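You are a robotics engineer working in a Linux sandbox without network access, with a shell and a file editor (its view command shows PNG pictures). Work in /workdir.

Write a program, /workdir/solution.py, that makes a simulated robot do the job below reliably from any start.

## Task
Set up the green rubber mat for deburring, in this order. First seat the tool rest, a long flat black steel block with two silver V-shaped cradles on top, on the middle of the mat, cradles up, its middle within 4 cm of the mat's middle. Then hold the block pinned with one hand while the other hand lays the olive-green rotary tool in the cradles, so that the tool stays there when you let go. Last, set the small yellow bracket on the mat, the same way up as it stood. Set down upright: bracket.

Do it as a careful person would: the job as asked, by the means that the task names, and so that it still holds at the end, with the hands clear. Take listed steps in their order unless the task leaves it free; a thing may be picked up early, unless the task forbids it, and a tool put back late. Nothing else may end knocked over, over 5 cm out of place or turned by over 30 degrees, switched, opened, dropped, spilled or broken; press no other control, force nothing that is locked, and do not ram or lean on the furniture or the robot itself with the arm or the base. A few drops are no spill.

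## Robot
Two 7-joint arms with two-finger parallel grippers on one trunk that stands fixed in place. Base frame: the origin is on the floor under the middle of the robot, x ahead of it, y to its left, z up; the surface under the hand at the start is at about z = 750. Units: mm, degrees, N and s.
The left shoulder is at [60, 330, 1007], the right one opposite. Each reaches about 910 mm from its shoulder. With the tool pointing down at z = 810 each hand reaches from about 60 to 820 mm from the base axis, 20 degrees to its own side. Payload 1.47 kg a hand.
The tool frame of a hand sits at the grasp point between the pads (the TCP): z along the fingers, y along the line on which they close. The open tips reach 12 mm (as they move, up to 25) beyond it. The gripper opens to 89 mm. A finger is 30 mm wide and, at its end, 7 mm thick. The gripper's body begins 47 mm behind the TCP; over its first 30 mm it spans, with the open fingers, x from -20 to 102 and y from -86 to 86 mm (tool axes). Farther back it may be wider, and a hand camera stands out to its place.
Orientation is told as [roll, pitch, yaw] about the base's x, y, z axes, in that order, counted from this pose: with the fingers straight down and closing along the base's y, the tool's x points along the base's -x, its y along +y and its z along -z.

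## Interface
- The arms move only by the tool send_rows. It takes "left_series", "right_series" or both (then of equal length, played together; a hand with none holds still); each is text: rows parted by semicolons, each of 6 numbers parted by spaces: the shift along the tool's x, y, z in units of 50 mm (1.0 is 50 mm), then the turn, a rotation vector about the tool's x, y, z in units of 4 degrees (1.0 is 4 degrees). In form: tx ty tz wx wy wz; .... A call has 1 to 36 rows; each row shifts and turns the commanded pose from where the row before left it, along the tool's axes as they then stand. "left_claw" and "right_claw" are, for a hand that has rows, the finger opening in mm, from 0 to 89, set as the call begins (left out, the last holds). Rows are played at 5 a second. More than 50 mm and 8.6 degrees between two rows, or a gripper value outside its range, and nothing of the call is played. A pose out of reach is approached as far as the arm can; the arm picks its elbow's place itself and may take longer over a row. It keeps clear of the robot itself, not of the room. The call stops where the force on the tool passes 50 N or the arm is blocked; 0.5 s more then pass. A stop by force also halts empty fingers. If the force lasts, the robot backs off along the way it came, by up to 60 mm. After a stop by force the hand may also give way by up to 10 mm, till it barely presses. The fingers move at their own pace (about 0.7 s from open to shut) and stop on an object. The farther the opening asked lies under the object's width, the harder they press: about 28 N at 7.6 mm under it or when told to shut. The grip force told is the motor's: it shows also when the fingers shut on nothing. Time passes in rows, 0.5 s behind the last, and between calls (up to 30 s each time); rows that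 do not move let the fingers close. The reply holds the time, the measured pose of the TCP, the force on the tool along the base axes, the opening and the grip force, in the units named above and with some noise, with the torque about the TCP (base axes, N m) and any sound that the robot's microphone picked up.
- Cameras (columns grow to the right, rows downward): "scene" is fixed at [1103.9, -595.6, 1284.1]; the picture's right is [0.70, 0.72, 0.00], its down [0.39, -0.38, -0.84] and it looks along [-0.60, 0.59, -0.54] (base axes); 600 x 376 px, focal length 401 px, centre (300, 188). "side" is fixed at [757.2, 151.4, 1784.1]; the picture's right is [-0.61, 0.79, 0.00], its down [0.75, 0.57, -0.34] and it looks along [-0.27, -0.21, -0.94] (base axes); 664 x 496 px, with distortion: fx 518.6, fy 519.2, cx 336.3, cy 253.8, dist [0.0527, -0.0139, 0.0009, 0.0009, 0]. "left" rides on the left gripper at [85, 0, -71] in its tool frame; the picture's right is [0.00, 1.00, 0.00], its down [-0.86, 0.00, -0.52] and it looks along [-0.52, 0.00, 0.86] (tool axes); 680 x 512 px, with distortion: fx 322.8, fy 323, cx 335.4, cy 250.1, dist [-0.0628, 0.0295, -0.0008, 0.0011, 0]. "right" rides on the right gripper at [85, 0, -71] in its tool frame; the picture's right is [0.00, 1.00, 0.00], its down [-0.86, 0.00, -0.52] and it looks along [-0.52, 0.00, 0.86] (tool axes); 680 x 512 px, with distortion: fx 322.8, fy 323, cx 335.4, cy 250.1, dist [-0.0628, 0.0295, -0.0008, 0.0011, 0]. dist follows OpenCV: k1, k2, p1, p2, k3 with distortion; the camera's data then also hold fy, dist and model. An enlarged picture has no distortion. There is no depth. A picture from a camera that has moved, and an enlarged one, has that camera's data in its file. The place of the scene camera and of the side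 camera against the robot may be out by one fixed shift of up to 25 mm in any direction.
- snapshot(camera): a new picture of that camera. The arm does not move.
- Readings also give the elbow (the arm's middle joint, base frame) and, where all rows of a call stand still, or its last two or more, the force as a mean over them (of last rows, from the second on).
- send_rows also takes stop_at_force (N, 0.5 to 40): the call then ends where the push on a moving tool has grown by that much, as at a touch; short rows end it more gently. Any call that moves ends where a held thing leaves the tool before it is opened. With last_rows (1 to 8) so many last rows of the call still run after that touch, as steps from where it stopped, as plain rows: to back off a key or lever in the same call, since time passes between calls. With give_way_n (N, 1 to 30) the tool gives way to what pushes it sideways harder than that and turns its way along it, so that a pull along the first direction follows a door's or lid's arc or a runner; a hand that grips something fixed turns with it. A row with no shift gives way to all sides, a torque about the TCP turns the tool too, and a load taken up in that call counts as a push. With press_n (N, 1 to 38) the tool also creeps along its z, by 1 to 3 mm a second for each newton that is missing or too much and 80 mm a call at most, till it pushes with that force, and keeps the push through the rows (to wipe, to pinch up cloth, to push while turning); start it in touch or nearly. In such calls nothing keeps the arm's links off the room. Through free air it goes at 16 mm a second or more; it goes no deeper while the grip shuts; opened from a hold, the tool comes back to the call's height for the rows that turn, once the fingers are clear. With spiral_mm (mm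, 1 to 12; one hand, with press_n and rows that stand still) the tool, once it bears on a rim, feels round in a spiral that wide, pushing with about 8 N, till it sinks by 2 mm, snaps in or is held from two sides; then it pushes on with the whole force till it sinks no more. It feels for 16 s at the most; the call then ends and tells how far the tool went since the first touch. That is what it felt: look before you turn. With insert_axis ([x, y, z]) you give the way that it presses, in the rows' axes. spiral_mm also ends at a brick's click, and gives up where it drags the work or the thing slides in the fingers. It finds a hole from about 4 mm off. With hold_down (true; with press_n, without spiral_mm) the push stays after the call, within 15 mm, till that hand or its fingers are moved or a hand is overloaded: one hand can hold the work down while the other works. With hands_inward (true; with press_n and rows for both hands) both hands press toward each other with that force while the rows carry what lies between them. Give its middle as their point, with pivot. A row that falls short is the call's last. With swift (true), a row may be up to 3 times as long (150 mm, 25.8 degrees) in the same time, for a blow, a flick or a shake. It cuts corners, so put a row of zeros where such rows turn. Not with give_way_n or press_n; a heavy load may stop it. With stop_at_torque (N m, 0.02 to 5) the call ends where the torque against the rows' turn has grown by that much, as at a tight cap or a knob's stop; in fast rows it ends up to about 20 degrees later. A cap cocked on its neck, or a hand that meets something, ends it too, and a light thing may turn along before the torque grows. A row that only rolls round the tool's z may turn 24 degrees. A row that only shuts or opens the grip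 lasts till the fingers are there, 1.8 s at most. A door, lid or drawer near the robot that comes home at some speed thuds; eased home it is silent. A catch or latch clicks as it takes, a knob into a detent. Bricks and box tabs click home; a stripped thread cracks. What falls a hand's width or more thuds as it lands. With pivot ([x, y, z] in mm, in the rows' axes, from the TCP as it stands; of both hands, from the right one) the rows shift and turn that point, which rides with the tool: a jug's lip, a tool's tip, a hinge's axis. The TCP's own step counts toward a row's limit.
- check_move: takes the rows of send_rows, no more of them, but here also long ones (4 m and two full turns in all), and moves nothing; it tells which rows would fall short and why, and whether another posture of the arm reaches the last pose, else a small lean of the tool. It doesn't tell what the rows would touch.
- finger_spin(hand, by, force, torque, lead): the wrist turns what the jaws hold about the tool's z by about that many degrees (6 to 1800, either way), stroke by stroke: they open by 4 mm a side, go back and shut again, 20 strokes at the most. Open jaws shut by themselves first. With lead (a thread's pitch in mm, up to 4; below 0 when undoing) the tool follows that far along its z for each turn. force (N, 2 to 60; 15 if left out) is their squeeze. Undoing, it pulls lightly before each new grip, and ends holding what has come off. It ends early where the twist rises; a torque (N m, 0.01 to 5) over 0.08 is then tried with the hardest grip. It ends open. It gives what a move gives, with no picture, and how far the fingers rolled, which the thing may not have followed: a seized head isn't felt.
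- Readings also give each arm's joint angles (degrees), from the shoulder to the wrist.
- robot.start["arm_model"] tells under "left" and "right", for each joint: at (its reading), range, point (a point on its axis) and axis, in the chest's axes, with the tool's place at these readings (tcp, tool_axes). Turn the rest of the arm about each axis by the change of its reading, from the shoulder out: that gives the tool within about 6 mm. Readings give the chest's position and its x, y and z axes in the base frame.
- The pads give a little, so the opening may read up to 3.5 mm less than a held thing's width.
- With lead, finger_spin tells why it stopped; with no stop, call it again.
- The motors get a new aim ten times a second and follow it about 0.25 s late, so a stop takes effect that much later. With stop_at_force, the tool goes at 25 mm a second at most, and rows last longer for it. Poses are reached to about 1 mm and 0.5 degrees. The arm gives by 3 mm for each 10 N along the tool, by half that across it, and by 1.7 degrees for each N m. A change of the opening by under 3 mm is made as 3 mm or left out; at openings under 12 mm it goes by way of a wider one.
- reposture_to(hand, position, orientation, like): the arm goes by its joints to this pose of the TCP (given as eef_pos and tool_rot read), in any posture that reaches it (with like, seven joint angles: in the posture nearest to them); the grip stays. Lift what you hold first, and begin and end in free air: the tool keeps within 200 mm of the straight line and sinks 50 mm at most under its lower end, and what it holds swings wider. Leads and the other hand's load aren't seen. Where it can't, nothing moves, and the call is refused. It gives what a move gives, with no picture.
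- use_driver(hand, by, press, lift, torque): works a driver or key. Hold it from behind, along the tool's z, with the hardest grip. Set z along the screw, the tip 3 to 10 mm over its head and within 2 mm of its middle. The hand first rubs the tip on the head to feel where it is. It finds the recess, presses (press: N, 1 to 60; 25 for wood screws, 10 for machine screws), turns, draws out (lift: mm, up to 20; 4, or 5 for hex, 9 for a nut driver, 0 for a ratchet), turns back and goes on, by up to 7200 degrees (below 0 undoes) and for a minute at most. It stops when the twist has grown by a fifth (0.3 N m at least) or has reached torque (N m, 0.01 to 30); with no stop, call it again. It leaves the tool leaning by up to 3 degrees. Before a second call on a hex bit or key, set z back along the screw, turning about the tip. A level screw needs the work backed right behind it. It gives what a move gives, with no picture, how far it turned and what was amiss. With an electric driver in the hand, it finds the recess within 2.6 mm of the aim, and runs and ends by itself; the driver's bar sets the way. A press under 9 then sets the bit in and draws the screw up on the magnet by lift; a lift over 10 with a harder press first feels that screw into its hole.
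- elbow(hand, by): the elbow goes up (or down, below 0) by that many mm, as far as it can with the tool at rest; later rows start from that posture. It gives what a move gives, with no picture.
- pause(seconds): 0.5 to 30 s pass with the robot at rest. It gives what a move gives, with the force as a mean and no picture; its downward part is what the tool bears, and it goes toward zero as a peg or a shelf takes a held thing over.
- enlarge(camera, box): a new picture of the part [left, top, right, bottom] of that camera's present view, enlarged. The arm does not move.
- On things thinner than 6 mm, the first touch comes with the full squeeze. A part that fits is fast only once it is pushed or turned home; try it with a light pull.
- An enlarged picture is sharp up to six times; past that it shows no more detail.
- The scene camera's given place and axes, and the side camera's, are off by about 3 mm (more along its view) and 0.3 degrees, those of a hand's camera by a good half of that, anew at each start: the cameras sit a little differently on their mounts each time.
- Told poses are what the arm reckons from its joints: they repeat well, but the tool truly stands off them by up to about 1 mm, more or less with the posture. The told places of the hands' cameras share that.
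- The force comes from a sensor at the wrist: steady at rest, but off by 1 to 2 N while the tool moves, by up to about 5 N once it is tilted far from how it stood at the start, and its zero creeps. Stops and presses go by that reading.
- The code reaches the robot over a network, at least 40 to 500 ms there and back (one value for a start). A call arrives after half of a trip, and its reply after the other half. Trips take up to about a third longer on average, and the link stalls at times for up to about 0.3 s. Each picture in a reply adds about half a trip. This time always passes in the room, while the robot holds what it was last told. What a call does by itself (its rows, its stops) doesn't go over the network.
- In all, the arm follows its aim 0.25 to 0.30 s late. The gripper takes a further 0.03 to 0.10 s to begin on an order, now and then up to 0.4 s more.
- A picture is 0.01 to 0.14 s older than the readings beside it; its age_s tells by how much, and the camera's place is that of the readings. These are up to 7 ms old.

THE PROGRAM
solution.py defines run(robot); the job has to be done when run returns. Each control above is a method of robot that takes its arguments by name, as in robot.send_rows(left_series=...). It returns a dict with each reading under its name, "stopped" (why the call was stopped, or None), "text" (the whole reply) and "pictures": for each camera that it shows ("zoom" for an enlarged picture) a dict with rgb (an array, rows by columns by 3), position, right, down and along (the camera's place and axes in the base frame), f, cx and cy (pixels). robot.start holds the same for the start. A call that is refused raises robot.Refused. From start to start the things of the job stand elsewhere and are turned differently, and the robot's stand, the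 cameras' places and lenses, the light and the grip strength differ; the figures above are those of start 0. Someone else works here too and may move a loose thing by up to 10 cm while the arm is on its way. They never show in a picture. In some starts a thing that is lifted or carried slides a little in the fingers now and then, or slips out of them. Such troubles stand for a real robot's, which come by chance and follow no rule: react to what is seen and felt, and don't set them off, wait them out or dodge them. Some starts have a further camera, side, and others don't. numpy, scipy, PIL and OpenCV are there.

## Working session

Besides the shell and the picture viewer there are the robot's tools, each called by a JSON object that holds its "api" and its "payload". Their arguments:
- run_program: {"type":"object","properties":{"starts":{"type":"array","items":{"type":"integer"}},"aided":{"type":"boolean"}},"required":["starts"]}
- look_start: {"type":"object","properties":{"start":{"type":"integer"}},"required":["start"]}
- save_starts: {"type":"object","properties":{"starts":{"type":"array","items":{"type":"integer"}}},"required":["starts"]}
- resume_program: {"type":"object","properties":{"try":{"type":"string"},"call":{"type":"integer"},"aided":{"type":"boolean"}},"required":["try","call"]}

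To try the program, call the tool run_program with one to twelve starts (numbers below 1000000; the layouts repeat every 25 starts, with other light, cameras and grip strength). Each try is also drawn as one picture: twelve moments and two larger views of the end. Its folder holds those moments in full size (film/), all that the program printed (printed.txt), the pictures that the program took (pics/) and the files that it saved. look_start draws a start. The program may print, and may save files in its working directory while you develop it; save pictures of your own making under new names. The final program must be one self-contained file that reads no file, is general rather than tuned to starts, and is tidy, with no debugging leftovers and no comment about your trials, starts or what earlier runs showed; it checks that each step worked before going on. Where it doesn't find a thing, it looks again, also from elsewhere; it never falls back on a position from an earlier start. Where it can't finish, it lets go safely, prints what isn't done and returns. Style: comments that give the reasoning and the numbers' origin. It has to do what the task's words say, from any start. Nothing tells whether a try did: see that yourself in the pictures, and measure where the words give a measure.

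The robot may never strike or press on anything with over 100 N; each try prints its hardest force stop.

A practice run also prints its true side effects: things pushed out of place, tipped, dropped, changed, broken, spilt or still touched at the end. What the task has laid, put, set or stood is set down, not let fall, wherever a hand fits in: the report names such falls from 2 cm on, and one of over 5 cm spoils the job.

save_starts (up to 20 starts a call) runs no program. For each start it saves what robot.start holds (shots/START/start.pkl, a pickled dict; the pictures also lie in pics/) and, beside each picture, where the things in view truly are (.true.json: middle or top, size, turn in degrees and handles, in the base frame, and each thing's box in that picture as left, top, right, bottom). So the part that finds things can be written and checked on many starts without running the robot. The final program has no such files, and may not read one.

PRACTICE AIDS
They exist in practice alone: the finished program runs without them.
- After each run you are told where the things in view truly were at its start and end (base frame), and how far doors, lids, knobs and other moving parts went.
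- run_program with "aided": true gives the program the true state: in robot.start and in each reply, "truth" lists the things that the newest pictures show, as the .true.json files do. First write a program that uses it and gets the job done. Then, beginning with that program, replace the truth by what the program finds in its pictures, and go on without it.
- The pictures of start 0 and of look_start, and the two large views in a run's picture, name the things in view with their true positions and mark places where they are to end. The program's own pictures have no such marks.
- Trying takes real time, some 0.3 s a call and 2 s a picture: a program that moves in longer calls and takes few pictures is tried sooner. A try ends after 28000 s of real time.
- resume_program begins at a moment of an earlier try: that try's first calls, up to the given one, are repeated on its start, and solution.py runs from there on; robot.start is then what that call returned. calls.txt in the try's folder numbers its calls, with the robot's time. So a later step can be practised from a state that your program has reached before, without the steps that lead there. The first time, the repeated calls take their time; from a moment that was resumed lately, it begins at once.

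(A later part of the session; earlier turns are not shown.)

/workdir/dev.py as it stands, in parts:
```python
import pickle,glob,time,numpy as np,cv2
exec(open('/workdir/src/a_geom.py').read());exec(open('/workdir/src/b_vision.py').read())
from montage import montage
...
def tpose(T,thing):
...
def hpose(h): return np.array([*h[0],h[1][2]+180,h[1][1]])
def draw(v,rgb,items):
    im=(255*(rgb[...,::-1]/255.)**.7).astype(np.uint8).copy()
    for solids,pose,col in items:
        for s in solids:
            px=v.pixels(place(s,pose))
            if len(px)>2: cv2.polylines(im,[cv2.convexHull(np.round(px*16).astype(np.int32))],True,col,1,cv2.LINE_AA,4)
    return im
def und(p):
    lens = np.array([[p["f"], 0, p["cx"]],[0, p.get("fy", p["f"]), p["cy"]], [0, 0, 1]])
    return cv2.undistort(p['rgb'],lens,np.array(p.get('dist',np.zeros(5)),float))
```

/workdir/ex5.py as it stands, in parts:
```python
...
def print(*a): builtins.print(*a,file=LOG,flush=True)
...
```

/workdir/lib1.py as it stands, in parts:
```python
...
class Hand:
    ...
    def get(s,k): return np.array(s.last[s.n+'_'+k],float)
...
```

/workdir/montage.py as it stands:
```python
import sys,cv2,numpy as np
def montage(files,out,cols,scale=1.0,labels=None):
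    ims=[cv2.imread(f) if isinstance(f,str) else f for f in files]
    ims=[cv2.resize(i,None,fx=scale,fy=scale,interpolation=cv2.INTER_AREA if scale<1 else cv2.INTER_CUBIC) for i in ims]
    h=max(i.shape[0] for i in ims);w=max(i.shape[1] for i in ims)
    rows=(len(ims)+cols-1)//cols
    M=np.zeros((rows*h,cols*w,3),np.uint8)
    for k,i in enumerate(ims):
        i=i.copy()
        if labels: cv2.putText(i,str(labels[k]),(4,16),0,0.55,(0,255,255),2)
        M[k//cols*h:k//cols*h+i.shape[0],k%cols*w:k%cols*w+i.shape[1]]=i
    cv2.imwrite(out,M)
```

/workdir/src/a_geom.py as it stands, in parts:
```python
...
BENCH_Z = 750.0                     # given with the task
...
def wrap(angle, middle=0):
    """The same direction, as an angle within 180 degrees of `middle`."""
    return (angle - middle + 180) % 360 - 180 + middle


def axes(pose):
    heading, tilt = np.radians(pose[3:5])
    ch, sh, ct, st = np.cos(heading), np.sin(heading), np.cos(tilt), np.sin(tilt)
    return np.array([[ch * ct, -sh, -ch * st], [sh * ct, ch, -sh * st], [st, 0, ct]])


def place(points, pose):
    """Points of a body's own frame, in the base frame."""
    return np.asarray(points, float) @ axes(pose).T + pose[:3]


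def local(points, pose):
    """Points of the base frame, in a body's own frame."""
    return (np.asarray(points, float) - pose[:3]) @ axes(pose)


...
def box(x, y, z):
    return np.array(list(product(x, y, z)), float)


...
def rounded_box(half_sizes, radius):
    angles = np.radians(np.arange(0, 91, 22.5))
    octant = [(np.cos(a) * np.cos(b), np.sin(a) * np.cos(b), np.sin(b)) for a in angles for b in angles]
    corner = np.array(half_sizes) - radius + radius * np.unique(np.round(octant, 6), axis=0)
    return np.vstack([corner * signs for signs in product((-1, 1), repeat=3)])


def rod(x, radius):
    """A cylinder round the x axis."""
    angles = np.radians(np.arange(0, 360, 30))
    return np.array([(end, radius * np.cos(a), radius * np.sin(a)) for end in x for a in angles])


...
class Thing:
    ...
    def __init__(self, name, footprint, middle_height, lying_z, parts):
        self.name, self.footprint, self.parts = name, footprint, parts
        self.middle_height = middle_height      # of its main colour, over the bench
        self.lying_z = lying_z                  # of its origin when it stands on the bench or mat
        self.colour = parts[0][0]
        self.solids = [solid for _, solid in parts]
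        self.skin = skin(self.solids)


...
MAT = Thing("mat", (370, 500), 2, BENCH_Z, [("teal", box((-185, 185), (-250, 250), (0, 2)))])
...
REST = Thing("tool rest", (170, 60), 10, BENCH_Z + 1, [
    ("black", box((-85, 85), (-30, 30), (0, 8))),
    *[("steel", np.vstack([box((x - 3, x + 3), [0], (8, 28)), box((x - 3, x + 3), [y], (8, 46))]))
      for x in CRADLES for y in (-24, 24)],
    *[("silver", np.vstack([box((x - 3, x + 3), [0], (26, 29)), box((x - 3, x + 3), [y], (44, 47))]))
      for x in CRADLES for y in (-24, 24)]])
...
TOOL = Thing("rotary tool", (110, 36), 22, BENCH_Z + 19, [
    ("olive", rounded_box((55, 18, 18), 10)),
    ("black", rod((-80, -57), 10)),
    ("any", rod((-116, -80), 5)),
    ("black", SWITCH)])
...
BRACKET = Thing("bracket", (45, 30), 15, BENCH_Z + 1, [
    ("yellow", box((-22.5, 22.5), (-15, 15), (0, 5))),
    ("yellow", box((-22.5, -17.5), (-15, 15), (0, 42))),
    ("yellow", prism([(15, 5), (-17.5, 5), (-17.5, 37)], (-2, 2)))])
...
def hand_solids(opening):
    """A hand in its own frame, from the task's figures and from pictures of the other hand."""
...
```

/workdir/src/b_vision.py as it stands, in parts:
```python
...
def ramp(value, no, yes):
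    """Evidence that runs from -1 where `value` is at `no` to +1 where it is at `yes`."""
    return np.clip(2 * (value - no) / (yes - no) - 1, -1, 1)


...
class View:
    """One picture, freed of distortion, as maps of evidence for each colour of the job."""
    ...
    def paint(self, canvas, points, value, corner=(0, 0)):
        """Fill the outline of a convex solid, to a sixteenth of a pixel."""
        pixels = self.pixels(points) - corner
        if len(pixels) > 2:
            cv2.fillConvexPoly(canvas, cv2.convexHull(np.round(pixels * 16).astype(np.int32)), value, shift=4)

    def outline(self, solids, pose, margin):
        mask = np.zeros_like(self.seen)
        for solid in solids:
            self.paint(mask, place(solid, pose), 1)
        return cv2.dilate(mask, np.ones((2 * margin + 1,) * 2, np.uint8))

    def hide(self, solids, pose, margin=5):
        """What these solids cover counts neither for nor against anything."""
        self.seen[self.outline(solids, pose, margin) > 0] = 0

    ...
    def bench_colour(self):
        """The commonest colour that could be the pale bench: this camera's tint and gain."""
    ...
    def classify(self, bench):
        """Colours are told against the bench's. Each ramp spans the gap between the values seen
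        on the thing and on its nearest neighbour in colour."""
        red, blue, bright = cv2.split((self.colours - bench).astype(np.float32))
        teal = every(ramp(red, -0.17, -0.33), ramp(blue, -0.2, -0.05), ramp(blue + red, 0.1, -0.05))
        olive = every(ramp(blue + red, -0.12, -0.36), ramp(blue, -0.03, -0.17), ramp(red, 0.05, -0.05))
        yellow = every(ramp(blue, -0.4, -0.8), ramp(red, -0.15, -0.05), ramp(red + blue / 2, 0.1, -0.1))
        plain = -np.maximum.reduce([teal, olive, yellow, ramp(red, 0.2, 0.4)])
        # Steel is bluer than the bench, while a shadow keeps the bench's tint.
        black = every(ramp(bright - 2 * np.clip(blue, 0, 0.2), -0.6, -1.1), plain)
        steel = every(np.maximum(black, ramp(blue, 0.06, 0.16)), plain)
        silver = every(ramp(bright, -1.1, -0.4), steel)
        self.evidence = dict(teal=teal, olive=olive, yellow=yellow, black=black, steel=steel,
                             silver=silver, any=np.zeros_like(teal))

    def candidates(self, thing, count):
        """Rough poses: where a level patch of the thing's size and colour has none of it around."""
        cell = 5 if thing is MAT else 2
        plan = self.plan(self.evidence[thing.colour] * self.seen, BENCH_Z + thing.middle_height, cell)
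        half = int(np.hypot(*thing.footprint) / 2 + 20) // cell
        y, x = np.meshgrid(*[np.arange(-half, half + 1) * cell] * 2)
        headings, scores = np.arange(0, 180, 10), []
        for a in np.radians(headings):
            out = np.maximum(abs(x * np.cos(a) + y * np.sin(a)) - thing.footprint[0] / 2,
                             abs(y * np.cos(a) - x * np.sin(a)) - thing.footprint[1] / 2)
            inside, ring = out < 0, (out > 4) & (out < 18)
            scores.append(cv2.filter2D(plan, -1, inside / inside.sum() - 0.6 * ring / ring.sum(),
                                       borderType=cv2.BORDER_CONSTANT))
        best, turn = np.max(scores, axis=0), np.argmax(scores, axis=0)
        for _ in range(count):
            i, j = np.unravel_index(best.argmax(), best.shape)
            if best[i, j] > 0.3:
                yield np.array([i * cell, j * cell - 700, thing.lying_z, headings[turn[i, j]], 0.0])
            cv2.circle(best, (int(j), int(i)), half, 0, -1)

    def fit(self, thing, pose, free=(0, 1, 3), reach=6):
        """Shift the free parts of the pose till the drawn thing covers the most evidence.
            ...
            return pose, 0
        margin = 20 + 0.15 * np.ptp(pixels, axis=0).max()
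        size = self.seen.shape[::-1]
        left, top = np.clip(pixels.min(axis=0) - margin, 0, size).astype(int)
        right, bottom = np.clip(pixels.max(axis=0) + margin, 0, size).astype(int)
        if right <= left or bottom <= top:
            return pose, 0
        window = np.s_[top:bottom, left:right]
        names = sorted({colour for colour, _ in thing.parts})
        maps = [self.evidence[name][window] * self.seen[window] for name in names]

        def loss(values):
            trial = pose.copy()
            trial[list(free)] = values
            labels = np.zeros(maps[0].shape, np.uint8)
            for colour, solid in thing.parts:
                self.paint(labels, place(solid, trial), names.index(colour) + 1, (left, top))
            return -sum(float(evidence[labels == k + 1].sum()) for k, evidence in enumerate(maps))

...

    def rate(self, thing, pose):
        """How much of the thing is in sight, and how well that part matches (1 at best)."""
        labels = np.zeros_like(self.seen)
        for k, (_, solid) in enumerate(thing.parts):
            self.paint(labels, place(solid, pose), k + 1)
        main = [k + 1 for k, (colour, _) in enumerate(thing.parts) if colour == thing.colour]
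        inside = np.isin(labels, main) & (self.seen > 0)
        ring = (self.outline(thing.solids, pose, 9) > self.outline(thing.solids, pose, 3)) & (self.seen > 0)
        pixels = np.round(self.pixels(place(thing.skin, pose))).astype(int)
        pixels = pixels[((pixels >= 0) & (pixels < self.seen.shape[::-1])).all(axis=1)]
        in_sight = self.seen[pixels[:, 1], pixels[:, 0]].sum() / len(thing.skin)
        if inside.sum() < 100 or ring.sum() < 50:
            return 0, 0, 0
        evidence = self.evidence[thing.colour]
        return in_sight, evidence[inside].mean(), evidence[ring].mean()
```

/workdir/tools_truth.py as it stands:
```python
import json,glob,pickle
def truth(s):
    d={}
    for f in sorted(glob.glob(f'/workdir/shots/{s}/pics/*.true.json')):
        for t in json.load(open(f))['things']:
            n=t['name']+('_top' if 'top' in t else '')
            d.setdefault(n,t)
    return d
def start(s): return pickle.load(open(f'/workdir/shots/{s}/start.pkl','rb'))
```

View /workdir/v/a.png

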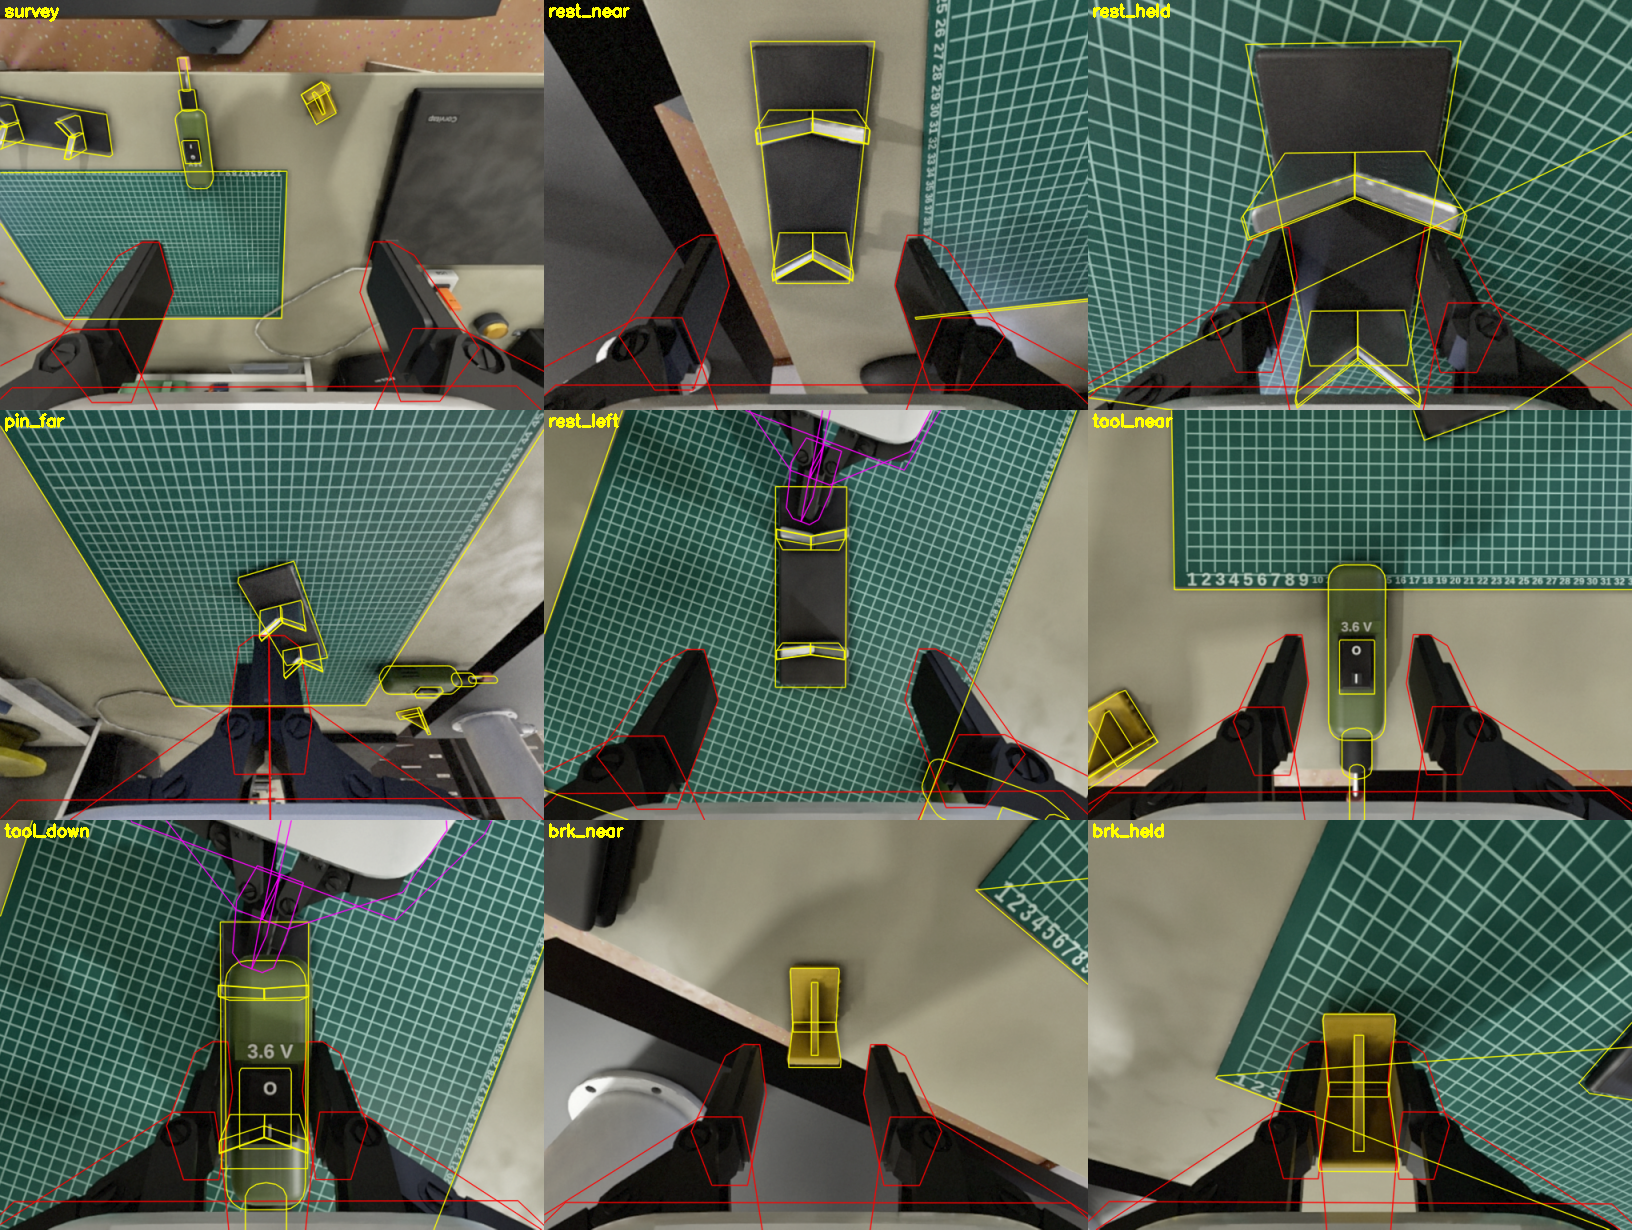

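```bash
cd /workdir; cat > c3.py <<'E'
from dev import *
import sys
def find(v,th):
    out=[]
    for c in v.candidates(th,2):
        turns={MAT:(0,),BRACKET:range(0,360,60)}.get(th,(0,180))
        p,sc=max((v.fit(th,c+[0,0,0,t,0]) for t in turns),key=lambda r:r[1])
        out.append((p,v.rate(th,p)))
    return out
for s in map(int,sys.argv[1:]):
    P=pickle.load(open(f'runs/008_start{s}/pics.pkl','rb'))
    bench={};done=set()
    for k,(t,p) in enumerate(P):
        v=View(p);v.hide(hand_solids(p['hand'][2]),hpose(p['hand']))
        cam='L' if k==1 or t.split('_')[0] in('tool','brk','end') or t=='rest_left' else 'R'
        if t=='survey': bench[cam]=v.bench_colour()
        elif t in done: continue
        done.add(t)
        v.classify(bench[cam])
        ths={'survey':(MAT,REST,TOOL,BRACKET),'rest_over':(REST,),'rest_near':(REST,),'rest_set':(REST,),'tool_over':(TOOL,),'tool_near':(TOOL,),'brk_near':(BRACKET,),'brk_set':(BRACKET,)}.get(t,())
        for th in ths:
            t0=time.time();r=find(v,th);tp=tpose(p['truth'],th)
            print(s,t,cam,th.name[:7],'%.1fs'%(time.time()-t0),*['%s %.1f q%.2f %.2f %.2f |'%((q[:2]-tp[:2]).round(1),wrap(q[3]-tp[3]),*ra) if tp is not None else ('?',np.round(ra,2).tolist()) for q,ra in r])
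E
python3 c3.py 0 4 12 21
```

```text
0 survey R mat 0.1s [ 0.9 -1.7] -0.4 q0.79 0.95 -0.99 |
0 survey R tool re 0.7s [-0.3 -0.7] 0.1 q1.00 0.91 -1.00 | [  87.1 -207.1] 77.5 q1.00 0.58 -0.97 |
0 survey R rotary  0.4s [-0.4 -0.8] 1.9 q1.00 0.80 -0.98 | [ 243.7 -513.3] -10.0 q0.00 0.00 0.00 |
0 survey R bracket 0.5s [-1.5 -2.2] -8.5 q0.93 0.75 -1.00 | [  -5. -696.] 87.0 q0.00 0.00 0.00 |
0 survey L mat 0.1s [ 0.9 -3.2] -0.2 q0.77 0.96 -1.00 |
0 survey L tool re 0.6s [ 31.4 602.3] -98.8 q1.00 0.99 0.67 | [191.4 744.5] -150.4 q1.00 0.98 0.68 |
0 survey L rotary  0.4s [-0.  -1.8] -0.1 q1.00 0.84 -0.97 | [ 243.7 -127.3] -10.0 q0.00 0.00 0.00 |
0 survey L bracket 0.5s [-0.5 -1.7] 3.1 q1.00 0.81 -1.00 | [  -5. -310.] 87.0 q0.00 0.00 0.00 |
0 rest_over R tool re 0.7s [ 1.8 -0.2] -0.1 q1.00 0.96 -0.97 | [-252.9  -89.1] -5.5 q0.74 0.99 -0.16 |
0 rest_near R tool re 0.7s [1.9 0.4] -0.2 q1.00 0.98 -0.91 | [  90.5 -206.8] -97.5 q0.61 0.93 -0.84 |
0 rest_set R tool re 1.1s [-0.1 -2.8] -0.1 q1.00 0.94 -0.98 | [  38.2 -109.6] -0.4 q0.47 0.20 -0.87 |
0 tool_over L rotary  0.6s [-0.6  2.2] -0.4 q1.00 0.90 -0.96 | [-108.3  124.7] 157.3 q0.00 0.00 0.00 |
0 tool_near L rotary  0.5s [-0.6  2.4] 0.3 q0.96 0.87 -0.93 |
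0 brk_near L bracket 0.9s [0.2 1.5] 0.1 q1.00 0.66 -1.00 | [-2.1  1.3] 0.2 q1.00 0.67 -1.00 |
0 brk_set L bracket 0.8s [-2.2  1.4] -0.3 q1.00 0.81 -1.00 | [-73.5 -81. ] 11.1 q0.00 0.00 0.00 |
4 survey R mat 0.1s [-0.2 -2.5] -0.2 q0.79 0.91 -0.99 |
4 survey R tool re 1.1s [ 0.6 -2.7] 0.2 q1.00 0.83 -1.00 | [  97.7 -261.6] -88.7 q1.00 0.51 -0.99 |
4 survey R rotary  0.5s [-0.8 -3.9] 1.7 q1.00 0.84 -0.99 | [ 710.3 -179.9] 95.3 q0.26 0.89 -0.68 |
4 survey R bracket 0.6s [ 261. -688.] 59.0 q0.00 0.00 0.00 | [ 253.7 -236. ] 59.0 q0.00 0.00 0.00 |
4 survey L mat 0.1s [-3.4 -0.9] -0.2 q0.78 0.94 -1.00 |
4 survey L tool re 1.1s [-3.9  2.4] 0.5 q0.83 0.90 -1.00 | [ 38.6 555.1] 99.7 q1.00 1.00 0.66 |
4 survey L rotary  0.6s [-3.8  1.9] -0.3 q1.00 0.79 -0.99 | [ 713.9 -192.8] 88.7 q0.11 0.62 -1.00 |
4 survey L bracket 0.8s [-2.5  0.9] 0.5 q1.00 0.90 -1.00 | [ 253. -294.] 65.0 q0.00 0.00 0.00 |
4 rest_over R tool re 0.9s [ 1.2 -0.5] 0.1 q1.00 0.92 -1.00 | [-126.6 -145.7] 8.6 q0.74 0.93 -0.59 |
4 rest_near R tool re 0.8s [ 1.4 -0.8] 0.2 q1.00 0.89 -0.99 | [-139.1   17.6] -22.0 q0.93 0.77 0.80 |
4 rest_set R tool re 0.7s [ 0.3 -0.4] 0.2 q1.00 0.89 -0.96 | [ 190.2 -119.1] -158.6 q0.00 0.00 0.00 |
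4 tool_over L rotary  0.4s [2.  0.6] -0.3 q1.00 0.85 -0.98 | [-103.9 -119.9] 40.6 q0.00 0.00 0.00 |
4 tool_near L rotary  0.4s [2.  0.2] -0.2 q0.96 0.83 -0.98 |
4 brk_near L bracket 0.6s [2.1 0.8] -1.5 q1.00 0.88 -1.00 | [2.  0.8] -2.0 q1.00 0.88 -1.00 |
4 brk_set L bracket 0.5s [ 0.9 -0.2] -0.8 q1.00 0.86 -1.00 | [-120.3    9.7] 20.1 q0.00 0.00 0.00 |
12 survey R mat 0.2s [ 2. -4.] -0.1 q0.79 0.94 -0.99 |
12 survey R tool re 1.0s [ 1.4 -3.8] -0.0 q1.00 0.92 -0.96 | [ 101.3 -185. ] 52.0 q1.00 0.55 -0.98 |
12 survey R rotary  0.5s [ 0.4 -5.9] 2.0 q1.00 0.79 -0.98 | [ 257. -526.] -18.0 q0.00 0.00 0.00 |
12 survey R bracket 0.5s [-4.6 -1.7] -80.9 q0.56 0.95 -1.00 | [ -18. -726.] 81.0 q0.00 0.00 0.00 |
12 survey L mat 0.2s [2.6 2.9] 0.3 q0.77 0.94 -1.00 |
12 survey L tool re 1.1s [ 38.6 631.5] -128.8 q1.00 0.99 0.69 | [167.  773.1] 153.8 q0.99 0.90 0.97 |
12 survey L rotary  0.5s [0.8 1.8] -0.1 q1.00 0.79 -1.00 | [ 255. -140.] -18.0 q0.00 0.00 0.00 |
12 survey L bracket 0.7s [-1.1  2.5] 0.6 q1.00 0.76 -1.00 | [250.6 432.6] 102.5 q0.66 0.73 -1.00 |
12 rest_over R tool re 1.0s [-2.1 -1.1] -0.1 q1.00 0.89 -1.00 | [  99.  -194.5] -145.0 q0.79 0.59 -0.75 |
12 rest_near R tool re 1.0s [-1.7 -1.8] -0.6 q1.00 0.87 -0.99 | [  49.4 -184.9] -117.1 q0.64 0.67 -0.53 |
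12 rest_set R tool re 1.0s [-2.  -2.6] -1.1 q0.99 0.90 -0.97 | [ 155.  -298.5] -121.0 q0.67 0.95 -0.71 |
12 tool_over L rotary  0.6s [ 0.4 -0.8] 0.1 q1.00 0.84 -1.00 | [ -97.4 -123.3] 50.3 q0.00 0.00 0.00 |
12 tool_near L rotary  0.5s [ 0.7 -0.6] 0.1 q0.96 0.79 -0.99 |
12 brk_near L bracket 0.9s [ 0.1 -1.3] -0.1 q1.00 0.74 -1.00 | [ 0.2 -1.3] 0.2 q1.00 0.74 -1.00 |
12 brk_set L bracket 0.7s [ 0.2 -1.5] -0.3 q1.00 0.86 -1.00 | [-67.9 -89.7] 22.1 q0.00 0.00 0.00 |
21 survey R mat 0.2s [-0.3  1. ] -0.1 q0.80 0.93 -0.99 |
21 survey R tool re 0.9s [ 0.  -1.8] 1.0 q1.00 0.89 -0.95 | [ 107.3 -297.5] 108.0 q1.00 0.57 -0.94 |
21 survey R rotary  0.4s [-1.7 -2.5] 1.7 q1.00 0.83 -0.99 | [ 259. -528.] -18.0 q0.00 0.00 0.00 |
21 survey R bracket 0.4s [  68.3 -710. ] -45.7 q0.00 0.00 0.00 | [  73. -282.] -49.0 q0.00 0.00 0.00 |
21 survey L mat 0.1s [ 0.9 -2.7] 0.1 q0.77 0.93 -1.00 |
21 survey L tool re 0.7s [-0.5 -0.8] -0.4 q0.97 0.86 -0.97 | [ 50.8 501.1] -63.9 q1.00 0.99 0.58 |
21 survey L rotary  0.4s [-0.3 -0.6] -0.3 q1.00 0.79 -1.00 | [ 255. -138.] -18.0 q0.00 0.00 0.00 |
21 survey L bracket 0.6s [-0.7 -1.6] -1.7 q1.00 0.75 -1.00 | [335.  431.8] -28.2 q0.62 0.76 -1.00 |
21 rest_over R tool re 0.6s [ 1.7 -0.1] 0.0 q1.00 0.92 -1.00 | [-137.2   92.3] -74.7 q0.98 0.91 -0.13 |
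21 rest_near R tool re 0.7s [1.2 0.2] -0.1 q1.00 0.95 -1.00 | [-274.2  -21.9] -30.7 q0.57 0.82 -0.18 |
21 rest_set R tool re 0.7s [ 1.8 -1.1] -0.6 q1.00 0.94 -1.00 | [-135.2   91. ] 108.6 q0.78 0.81 -0.48 |
21 tool_over L rotary  0.4s [2.5 0.6] -0.2 q1.00 0.87 -0.99 | [-112.3  122.7] 157.3 q0.00 0.00 0.00 |
21 tool_near L rotary  0.4s [2.4 1.2] -0.2 q0.97 0.85 -0.99 |
21 brk_near L bracket 0.5s [1.9 0.6] -1.9 q1.00 0.50 -1.00 | [-81.  -8.] 21.0 q0.00 0.00 0.00 |
21 brk_set L bracket 0.7s [1.8 1.7] -0.6 q1.00 0.87 -1.00 | [-15. 101.] -3.0 q0.00 0.00 0.00 |
```

```bash
cd /workdir; python3 - <<'E'
s=open('src/b_vision.py').read()
s=s.replace("ramp(blue, -0.4, -0.8), ramp(red, -0.15, -0.05)","ramp(blue, -0.2, -0.55), ramp(red, -0.15, -0.05)")
i=s.index('    def rate(')
s=s[:i]+'''    def rate(self, thing, pose):
        """The share of the thing that is in sight, and the mean evidence (1 at best) for each
        of its colours and for a `ring` of other colours round it."""
        pixels = np.round(self.pixels(place(thing.skin, pose))).astype(int)
        pixels = pixels[((pixels >= 0) & (pixels < self.seen.shape[::-1])).all(axis=1)]
        rating = {"in sight": self.seen[pixels[:, 1], pixels[:, 0]].sum() / len(thing.skin)}
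        labels, seen = self.draw(thing, pose, self.seen.shape), self.seen > 0
        ring = self.outline(thing.solids, pose, 8) > self.outline(thing.solids, pose, 2)
        zones = [(name, labels == k + 1, self.evidence[name]) for k, name in enumerate(thing.colours)]
        for name, zone, evidence in zones + [("ring", ring, -self.evidence[thing.colour])]:
            rating[name] = evidence[zone & seen].sum() / max((zone & seen).sum(), 20)
        return rating
'''
s=s.replace('''        names = sorted({colour for colour, _ in thing.parts})
        maps = [self.evidence[name][window] * self.seen[window] for name in names]
''','''        maps = [self.evidence[name][window] * self.seen[window] for name in thing.colours]
''').replace('''            labels = np.zeros(maps[0].shape, np.uint8)
            for colour, solid in thing.parts:
                self.paint(labels, place(solid, trial), names.index(colour) + 1, (left, top))
''','''            labels = self.draw(thing, trial, maps[0].shape, (left, top))
''').replace('''    def outline(''','''    def draw(self, thing, pose, shape, corner=(0, 0)):
        """For each pixel, which of the thing's colours should show there, counted from 1."""
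        labels = np.zeros(shape, np.uint8)
        for colour, solid in thing.parts:
            self.paint(labels, place(solid, pose), thing.colours.index(colour) + 1, corner)
        return labels

    def outline(''').replace("if best[i, j] > 0.3:","if best[i, j] > 0.75:").replace("inside / inside.sum() - 0.6 * ring / ring.sum()","inside / inside.sum() - 0.6 * ring / ring.sum()").replace("self.evidence[thing.colour] * self.seen, BENCH_Z + thing.middle_height, cell)","self.evidence[thing.colour] * self.seen, BENCH_Z + thing.middle_height, cell)")
open('src/b_vision.py','w').write(s)
s=open('src/a_geom.py').read()
s=s.replace("        self.colour = parts[0][0]\n","        self.colours = list(dict.fromkeys(colour for colour, _ in parts))\n        self.colour = self.colours[0]\n")
open('src/a_geom.py','w').write(s)
E
cat > c4.py <<'E'
from dev import *
from tools_truth import *
res=[]
for s in range(40):
    st=start(s);T=list(truth(s).values())
    for cam in('left','right'):
        p=st['pictures'][cam];v=View(p)
        for h in('left','right'): v.hide(hand_solids(st[h+'_grip_width']),hpose((st[h+'_eef_pos'],st[h+'_tool_rot'])))
        v.classify(v.bench_colour())
        for th in (MAT,REST,TOOL,BRACKET):
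            tp=tpose(T,th);got=False
            for c in v.candidates(th,3):
                turns={MAT:(0,),BRACKET:range(0,360,60)}.get(th,(0,180))
                q,sc=max((v.fit(th,c+[0,0,0,t,0]) for t in turns),key=lambda r:r[1])
                e=np.linalg.norm(q[:2]-tp[:2]);got|=e<25
                res.append((s,cam,th.name,e,wrap(q[3]-tp[3]),v.rate(th,q),q[:2]-tpose(T,MAT)[:2]))
            if not got and v.rate(th,tp)['in sight']>.75: print('missed',s,cam,th.name,{k:round(float(x),2) for k,x in v.rate(th,tp).items()})
pickle.dump(res,open('res.pkl','wb'))
E
cat > c5.py <<'E'
import pickle,numpy as np
res=pickle.load(open('res.pkl','rb'))
for n in ('mat','tool rest','rotary tool','bracket'):
    R=[r for r in res if r[2]==n and r[5]['in sight']>(.4 if n=='mat' else .75)]
    for lab,S in(('true',[r for r in R if r[3]<25]),('false',[r for r in R if r[3]>=25])):
        if not S: continue
        print(n,lab,len(S),{k:np.percentile([r[5][k] for r in S],[0,10,50,100]).round(2).tolist() for k in S[0][5] if k not in('any',)})
        if lab=='true': print('   err',np.percentile([r[3] for r in S],[50,90,100]).round(1),'ang',np.sort([abs((r[4]+90)%180-90 if n=='mat' else r[4]) for r in S])[-8:].round())
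        else:
            for r in sorted(S,key=lambda r:-min(v for k,v in r[5].items() if k not in('any','in sight')))[:4]: print('     ',r[:2],r[6].round(),{k:round(float(x),2) for k,x in r[5].items()})
E
time python3 c4.py; python3 c5.py
```

```text
mat true 77 {'in sight': [0.6, 0.69, 0.8, 0.97], 'teal': [0.9, 0.92, 0.95, 1.0], 'ring': [0.97, 0.99, 1.0, 1.0]}
   err [2.7 4.1 8.1] ang [0. 0. 0. 0. 0. 0. 0. 0.]
tool rest true 35 {'in sight': [0.75, 0.85, 1.0, 1.0], 'black': [0.61, 0.79, 0.87, 0.94], 'steel': [0.55, 0.69, 0.93, 1.0], 'silver': [0.43, 0.58, 0.74, 0.88], 'ring': [0.79, 0.97, 0.99, 1.0]}
   err [2.8 4.1 5.2] ang [1. 1. 1. 1. 1. 1. 2. 2.]
tool rest false 173 {'in sight': [0.75, 0.89, 1.0, 1.0], 'black': [0.14, 0.56, 0.98, 1.0], 'steel': [-0.04, 0.18, 1.0, 1.0], 'silver': [-1.0, -1.0, -0.68, 0.99], 'ring': [-1.0, -0.96, -0.55, 0.96]}
      (36, 'left') [398. 230.] {'in sight': 0.88, 'black': 0.6, 'steel': 0.83, 'silver': 0.48, 'ring': 0.91}
      (22, 'left') [399. 234.] {'in sight': 0.92, 'black': 0.31, 'steel': 0.82, 'silver': 0.85, 'ring': 0.95}
      (31, 'left') [404. 228.] {'in sight': 0.95, 'black': 0.27, 'steel': 0.9, 'silver': 0.99, 'ring': 0.95}
      (6, 'left') [390. 228.] {'in sight': 1.0, 'black': 0.14, 'steel': 0.85, 'silver': -0.04, 'ring': 0.88}
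rotary tool true 52 {'in sight': [0.8, 0.87, 1.0, 1.0], 'olive': [0.72, 0.78, 0.83, 0.89], 'black': [0.37, 0.44, 0.59, 0.78], 'ring': [0.94, 0.97, 0.99, 1.0]}
   err [2.7 5.5 6.6] ang [1. 1. 1. 1. 1. 1. 1. 3.]
rotary tool false 25 {'in sight': [0.79, 0.82, 1.0, 1.0], 'olive': [0.62, 0.68, 0.83, 1.0], 'black': [-1.0, -1.0, -1.0, -0.27], 'ring': [-0.69, -0.63, -0.06, 0.72]}
      (6, 'right') [ 555. -123.] {'in sight': 1.0, 'olive': 0.96, 'black': -0.27, 'any': 0.0, 'ring': 0.17}
      (29, 'right') [ 563. -147.] {'in sight': 1.0, 'olive': 0.99, 'black': -0.37, 'any': 0.0, 'ring': 0.19}
      (4, 'left') [ 541. -106.] {'in sight': 0.99, 'olive': 0.98, 'black': -0.48, 'any': 0.0, 'ring': -0.43}
      (23, 'right') [465. -45.] {'in sight': 0.9, 'olive': 0.86, 'black': -0.52, 'any': 0.0, 'ring': -0.08}
bracket true 47 {'in sight': [0.77, 0.95, 1.0, 1.0], 'yellow': [0.83, 0.85, 0.93, 0.98], 'ring': [0.96, 0.98, 1.0, 1.0]}
   err [2.2 4.6 9.7] ang [ 2.  3.  3.  3.  3.  4. 12. 20.]
bracket false 17 {'in sight': [0.76, 0.79, 0.89, 1.0], 'yellow': [0.37, 0.4, 0.81, 0.99], 'ring': [-0.17, 0.0, 0.98, 1.0]}
      (1, 'left') [231. 767.] {'in sight': 0.79, 'yellow': 0.83, 'ring': 0.99}
      (5, 'left') [231. 764.] {'in sight': 0.76, 'yellow': 0.81, 'ring': 0.99}
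      (7, 'right') [538. 309.] {'in sight': 0.84, 'yellow': 0.99, 'ring': 0.81}
      (7, 'right') [536. 305.] {'in sight': 0.87, 'yellow': 0.99, 'ring': 0.8}
real	3m16.853s
user	3m6.755s
sys	0m9.259s
```

```bash
cd /workdir; cat > c6.py <<'E'
from dev import *
import sys
rng=np.random.default_rng(0);ims=[];lab=[]
for s in (0,4,12,21):
    P=pickle.load(open(f'runs/008_start{s}/pics.pkl','rb'))
    v=View(P[1][1]);bench=v.bench_colour();n=0
    for t,p in P:
        if t not in('tool_near','tool_gripped','tool_held','tool_down','tool_laid','rest_left'): continue
        n+=t=='tool_held'
        if t=='tool_held' and n in(1,2): continue
        v=View(p);v.hide(hand_solids(p['hand'][2]),hpose(p['hand']),2);v.classify(bench)
        if t=='rest_left':
            tp=tpose(p['truth'],REST);pin=np.r_[place([76,0,8],tp),-90,-30];pin[:3]-=axes(pin)@[15,0,-24]
            v.hide(hand_solids(0),pin)
            q,_=v.fit(REST,tp+[3,-3,0,2,0]);print(s,t,local(q[:3],tp),wrap(q[3]-tp[3]).round(1),{k:round(float(x),2) for k,x in v.rate(REST,q).items()});continue
        tp=tpose(p['truth'],TOOL);tt=[x for x in p['truth'] if x['name']=='rotary tool'][0]
        out=[]
        for k in range(2):
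            t0=time.time();q,sc=v.fit(TOOL,tp+rng.normal(0,1,5)*[4,2,4,1,3],free=(0,1,2,3,4));out.append(np.r_[local(q[:3],tp),wrap(q[3]-tp[3]),q[4],sc/100])
        print(s,t,'tilt',tt['tilt'],*out,'%.1fs'%(time.time()-t0),np.round(list(v.rate(TOOL,q).values()),2).tolist())
        if t in('tool_down','tool_laid'): ims.append(draw(v,und(p),[(TOOL.solids,q,(0,255,255))])[:,200:470]);lab.append(f'{s} {t}')
montage(ims,'v/a.png',8,0.78,lab)
E
python3 c6.py
```

```text
0 rest_left [-1.8  1.1  0. ] 0.1 {'in sight': 0.92, 'black': 0.95, 'steel': 0.95, 'silver': 0.59, 'ring': 0.95}
0 tool_near tilt 1 [ -2.4   2.5   0.6   0.2  -7.3 144.5] [ -1.6   2.6   2.2   0.2  -6.9 144.1] 0.1s [0.94, 0.8, 0.78, 0.0, 0.93]
0 tool_gripped tilt 1 [ -2.1   1.7   8.9   0.6 -10.1 216.8] [ -1.1   1.6   4.4   0.5  -3.1 216.6] 0.1s [0.62, 0.66, 0.86, 0.0, 0.74]
0 tool_held tilt 4 [ -2.2   0.9   6.2  -0.3  -5.  188.6] [ -2.    1.2   4.6  -0.8  -3.1 188.6] 0.1s [0.64, 0.6, 0.84, 0.0, 0.95]
0 tool_held tilt 4 [ -2.8   2.    4.1  -0.7  -2.3 199.4] [ -2.7   2.1   3.7  -0.6  -2.5 199.3] 0.1s [0.65, 0.67, 0.82, 0.0, 0.9]
0 tool_down tilt 4 [ -2.5   1.2   5.4   0.2  -2.8 201.9] [ -3.    0.8   8.2   0.9  -7.1 200.6] 0.1s [0.6, 0.68, 0.71, 0.0, 0.95]
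0 tool_laid tilt 1 [ -2.    0.9   1.9   0.6  -6.3 130.2] [ -1.9   1.    1.3   0.6  -5.5 130.4] 0.1s [0.94, 0.79, 0.66, 0.0, 1.0]
4 rest_left [ 1.4 -2.9  0. ] 0.3 {'in sight': 0.9, 'black': 0.88, 'steel': 0.91, 'silver': 0.62, 'ring': 0.98}
4 tool_near tilt 1 [  1.3   0.1  -1.   -0.   -2.8 134.5] [  1.2   0.2  -0.2  -0.   -3.7 135.2] 0.1s [0.96, 0.83, 0.68, 0.0, 0.97]
4 tool_gripped tilt 1 [  0.4  -0.1   5.6  -0.9  -6.1 187.8] [  0.7  -0.1   4.2  -1.   -4.4 186.7] 0.1s [0.62, 0.53, 0.82, 0.0, 0.89]
4 tool_held tilt 3 [  0.8  -1.8   9.2   0.   -8.6 173.7] [  0.3  -1.4  12.8  -0.4 -11.9 172.6] 0.1s [0.55, 0.54, 0.65, 0.0, 0.99]
4 tool_held tilt 4 [  1.2  -2.1   9.9   0.7  -8.4 191.9] [  1.4  -2.3   8.4   1.1  -6.5 191.8] 0.1s [0.64, 0.62, 0.74, 0.0, 0.96]
4 tool_down tilt 4 [  0.8  -2.5   9.2   0.9  -7.1 193.6] [  0.8  -2.5   8.7   0.8  -6.7 193.7] 0.1s [0.64, 0.62, 0.76, 0.0, 1.0]
4 tool_laid tilt 2 [  1.4  -2.3  -0.8   0.7  -5.6 121.9] [  2.2  -2.1  -0.1   0.5  -3.6 121.6] 0.1s [0.95, 0.76, 0.61, 0.0, 1.0]
12 rest_left [-1.4 -1.3  0. ] 0.0 {'in sight': 0.91, 'black': 0.89, 'steel': 0.87, 'silver': 0.7, 'ring': 0.99}
12 tool_near tilt 1 [ -1.7  -0.6   0.3   0.2  -8.6 135.4] [ -1.   -0.6   1.4   0.3  -7.  135.4] 0.1s [0.95, 0.74, 0.77, 0.0, 0.98]
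12 tool_gripped tilt 1 [ -1.4  -0.7   5.7   0.6  -8.  177.5] [ -1.6  -0.9   7.6   0.8 -10.6 178.5] 0.1s [0.58, 0.55, 0.7, 0.0, 0.95]
12 tool_held tilt 3 [ -2.   -1.8   3.2   1.5  -5.4 178.3] [ -2.2  -1.6   4.8   1.4  -6.9 178.2] 0.1s [0.64, 0.57, 0.76, 0.0, 0.97]
12 tool_held tilt 3 [ -1.9  -2.1   3.    1.7  -3.8 192.2] [ -1.8  -2.1   3.7   1.9  -3.9 192. ] 0.1s [0.65, 0.64, 0.77, 0.0, 0.93]
12 tool_down tilt 3 [ -1.9  -1.8   3.    1.7  -3.7 190.5] [ -2.   -1.8   2.8   1.7  -3.8 190.5] 0.1s [0.65, 0.64, 0.77, 0.0, 0.96]
12 tool_laid tilt 2 [ -0.7  -1.8  -0.1  -0.1  -5.  116.3] [ -1.2  -1.8  -0.2  -0.1  -4.8 116.2] 0.1s [0.95, 0.72, 0.6, 0.0, 0.99]
21 rest_left [0.7 2.  0. ] 0.1 {'in sight': 0.91, 'black': 0.89, 'steel': 0.96, 'silver': 0.74, 'ring': 0.99}
21 tool_near tilt 1 [  1.9   1.1   0.4   0.6  -8.5 142.3] [  1.7   1.1   0.2   0.5  -7.7 142.5] 0.1s [0.95, 0.82, 0.76, 0.0, 0.97]
21 tool_gripped tilt 1 [  1.    0.1   4.2   1.   -8.7 228.3] [  2.5  -0.4  10.5   1.9 -18.7 226.7] 0.1s [0.56, 0.78, 0.62, 0.0, 0.96]
21 tool_held tilt 1 [  0.5   1.2   3.8  -0.   -9.  177.2] [  0.6   1.6   2.4  -0.8  -7.9 177.4] 0.1s [0.65, 0.52, 0.82, 0.0, 0.98]
21 tool_held tilt 1 [  0.6   2.2   2.7  -1.5  -5.8 193.5] [  0.2   0.9   5.    1.1  -7.5 193.2] 0.1s [0.6, 0.6, 0.76, 0.0, 0.95]
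21 tool_down tilt 1 [  0.8   1.5   2.8   0.3  -5.9 193.8] [  0.5   1.1   4.2   1.   -7.2 193.2] 0.1s [0.61, 0.6, 0.74, 0.0, 0.98]
21 tool_laid tilt 1 [  1.4   1.4   0.3   0.3  -4.1 116.3] [  0.6   1.4  -2.7  -0.4  -6.7 116.3] 0.1s [0.96, 0.73, 0.6, 0.0, 0.93]
```

View /workdir/v/a.png

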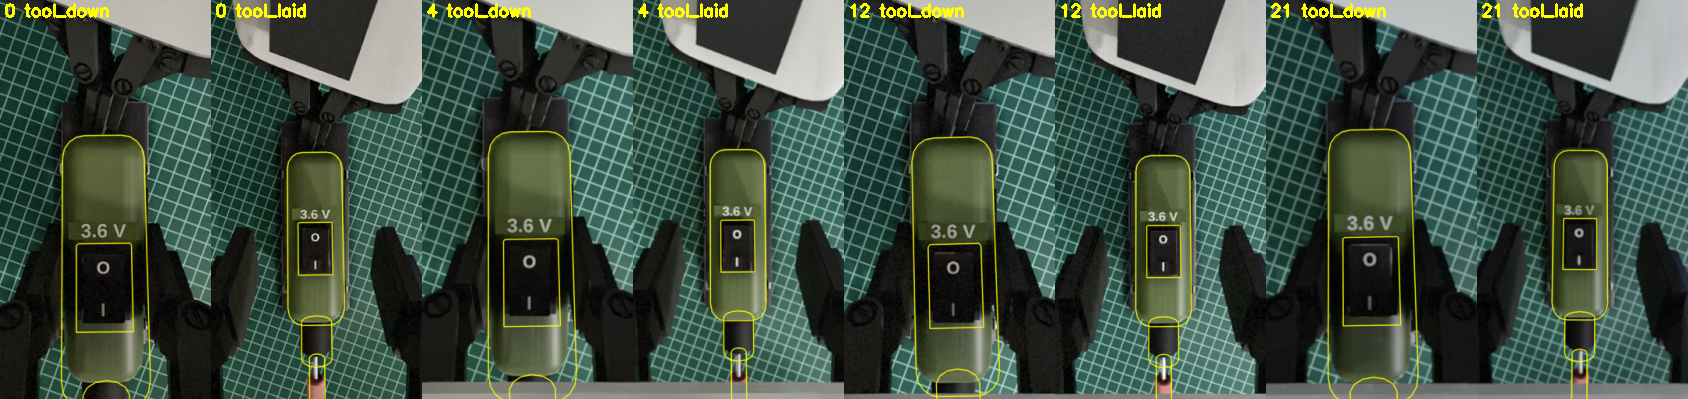

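```bash
cd /workdir; cat > c7.py <<'E'
from dev import *
D=[]
for s in (0,4,12,21):
    P=pickle.load(open(f'runs/008_start{s}/pics.pkl','rb'))
    v=View(P[1][1]);bench=v.bench_colour()
    for t,p in P:
        if t in('tool_over','tool_near','tool_gripped','tool_laid') or (t=='survey' and p is P[1][1]):
            v=View(p);w=p['hand'][2];hs=hand_solids(w);v.hide([hs[0],hs[1]],hpose(p['hand']),1);v.seen[470:]=0;v.classify(bench)
            tp=tpose(p['truth'],TOOL);tp[4]=0 if t=='tool_laid' else 1;tp[2]=812 if t=='tool_laid' else 769
            D.append([v,tp])
class T2(Thing):
    def __init__(s,a):
        s.parts=[("olive", rounded_box((a[0], a[1], 18), a[2])),("black", rod((a[3], a[4]), a[5])),("any", rod((-116, -80), 5)),("black", box((a[6], a[7]), (-a[8], a[8]), (17, a[9])))]
        s.colours=['olive','black','any'];s.colour='olive';s.solids=[x for _,x in s.parts]
a=np.array([55,18,10,-80,-57,10,-21,9,10,24.])
def sc(a):
    th=T2(a);tot=0
    for v,q in D:
        l=v.draw(th,q,v.seen.shape)
        tot+=sum(float((v.evidence[n]*v.seen)[l==k+1].sum()) for k,n in enumerate(th.colours[:2]))
    return tot
for it in range(3):
    th=T2(a)
    for d in D: d[1]=d[0].fit(th,d[1],reach=3)[0]
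    best=sc(a)
    for step in (2,1,.5):
        for i in range(len(a)):
            for sg in(1,-1):
                while True:
                    b=a.copy();b[i]+=sg*step;c=sc(b)
                    if c>best: a,best=b,c
                    else: break
    print(a,best)
E
python3 c7.py; python3 -c "
from dev import *
P=dict(pickle.load(open('runs/008_start21/pics.pkl','rb')))
ims=[]
for t in('tool_gripped','pin_far','tool_near'):
    p=P[t];v=View(p);ims.append(draw(v,(255*(und(p)/255.)**.7).astype(np.uint8),[(hand_solids(p['hand'][2]),hpose(p['hand']),(0,0,255))])[200:,130:540])
montage(ims,'v/a.png',3,1.3)"
```

```text
[ 55.5  18.   11.5 -79.  -65.5  10.  -20.    9.   10.   24.5] 242068.5219116211
[ 55.5  18.   11.5 -79.  -65.5  10.  -20.    9.   10.   24.5] 243410.0835571289
[ 55.5  18.   11.5 -79.  -65.5  10.  -20.    9.   10.   24.5] 243529.29064941406
```

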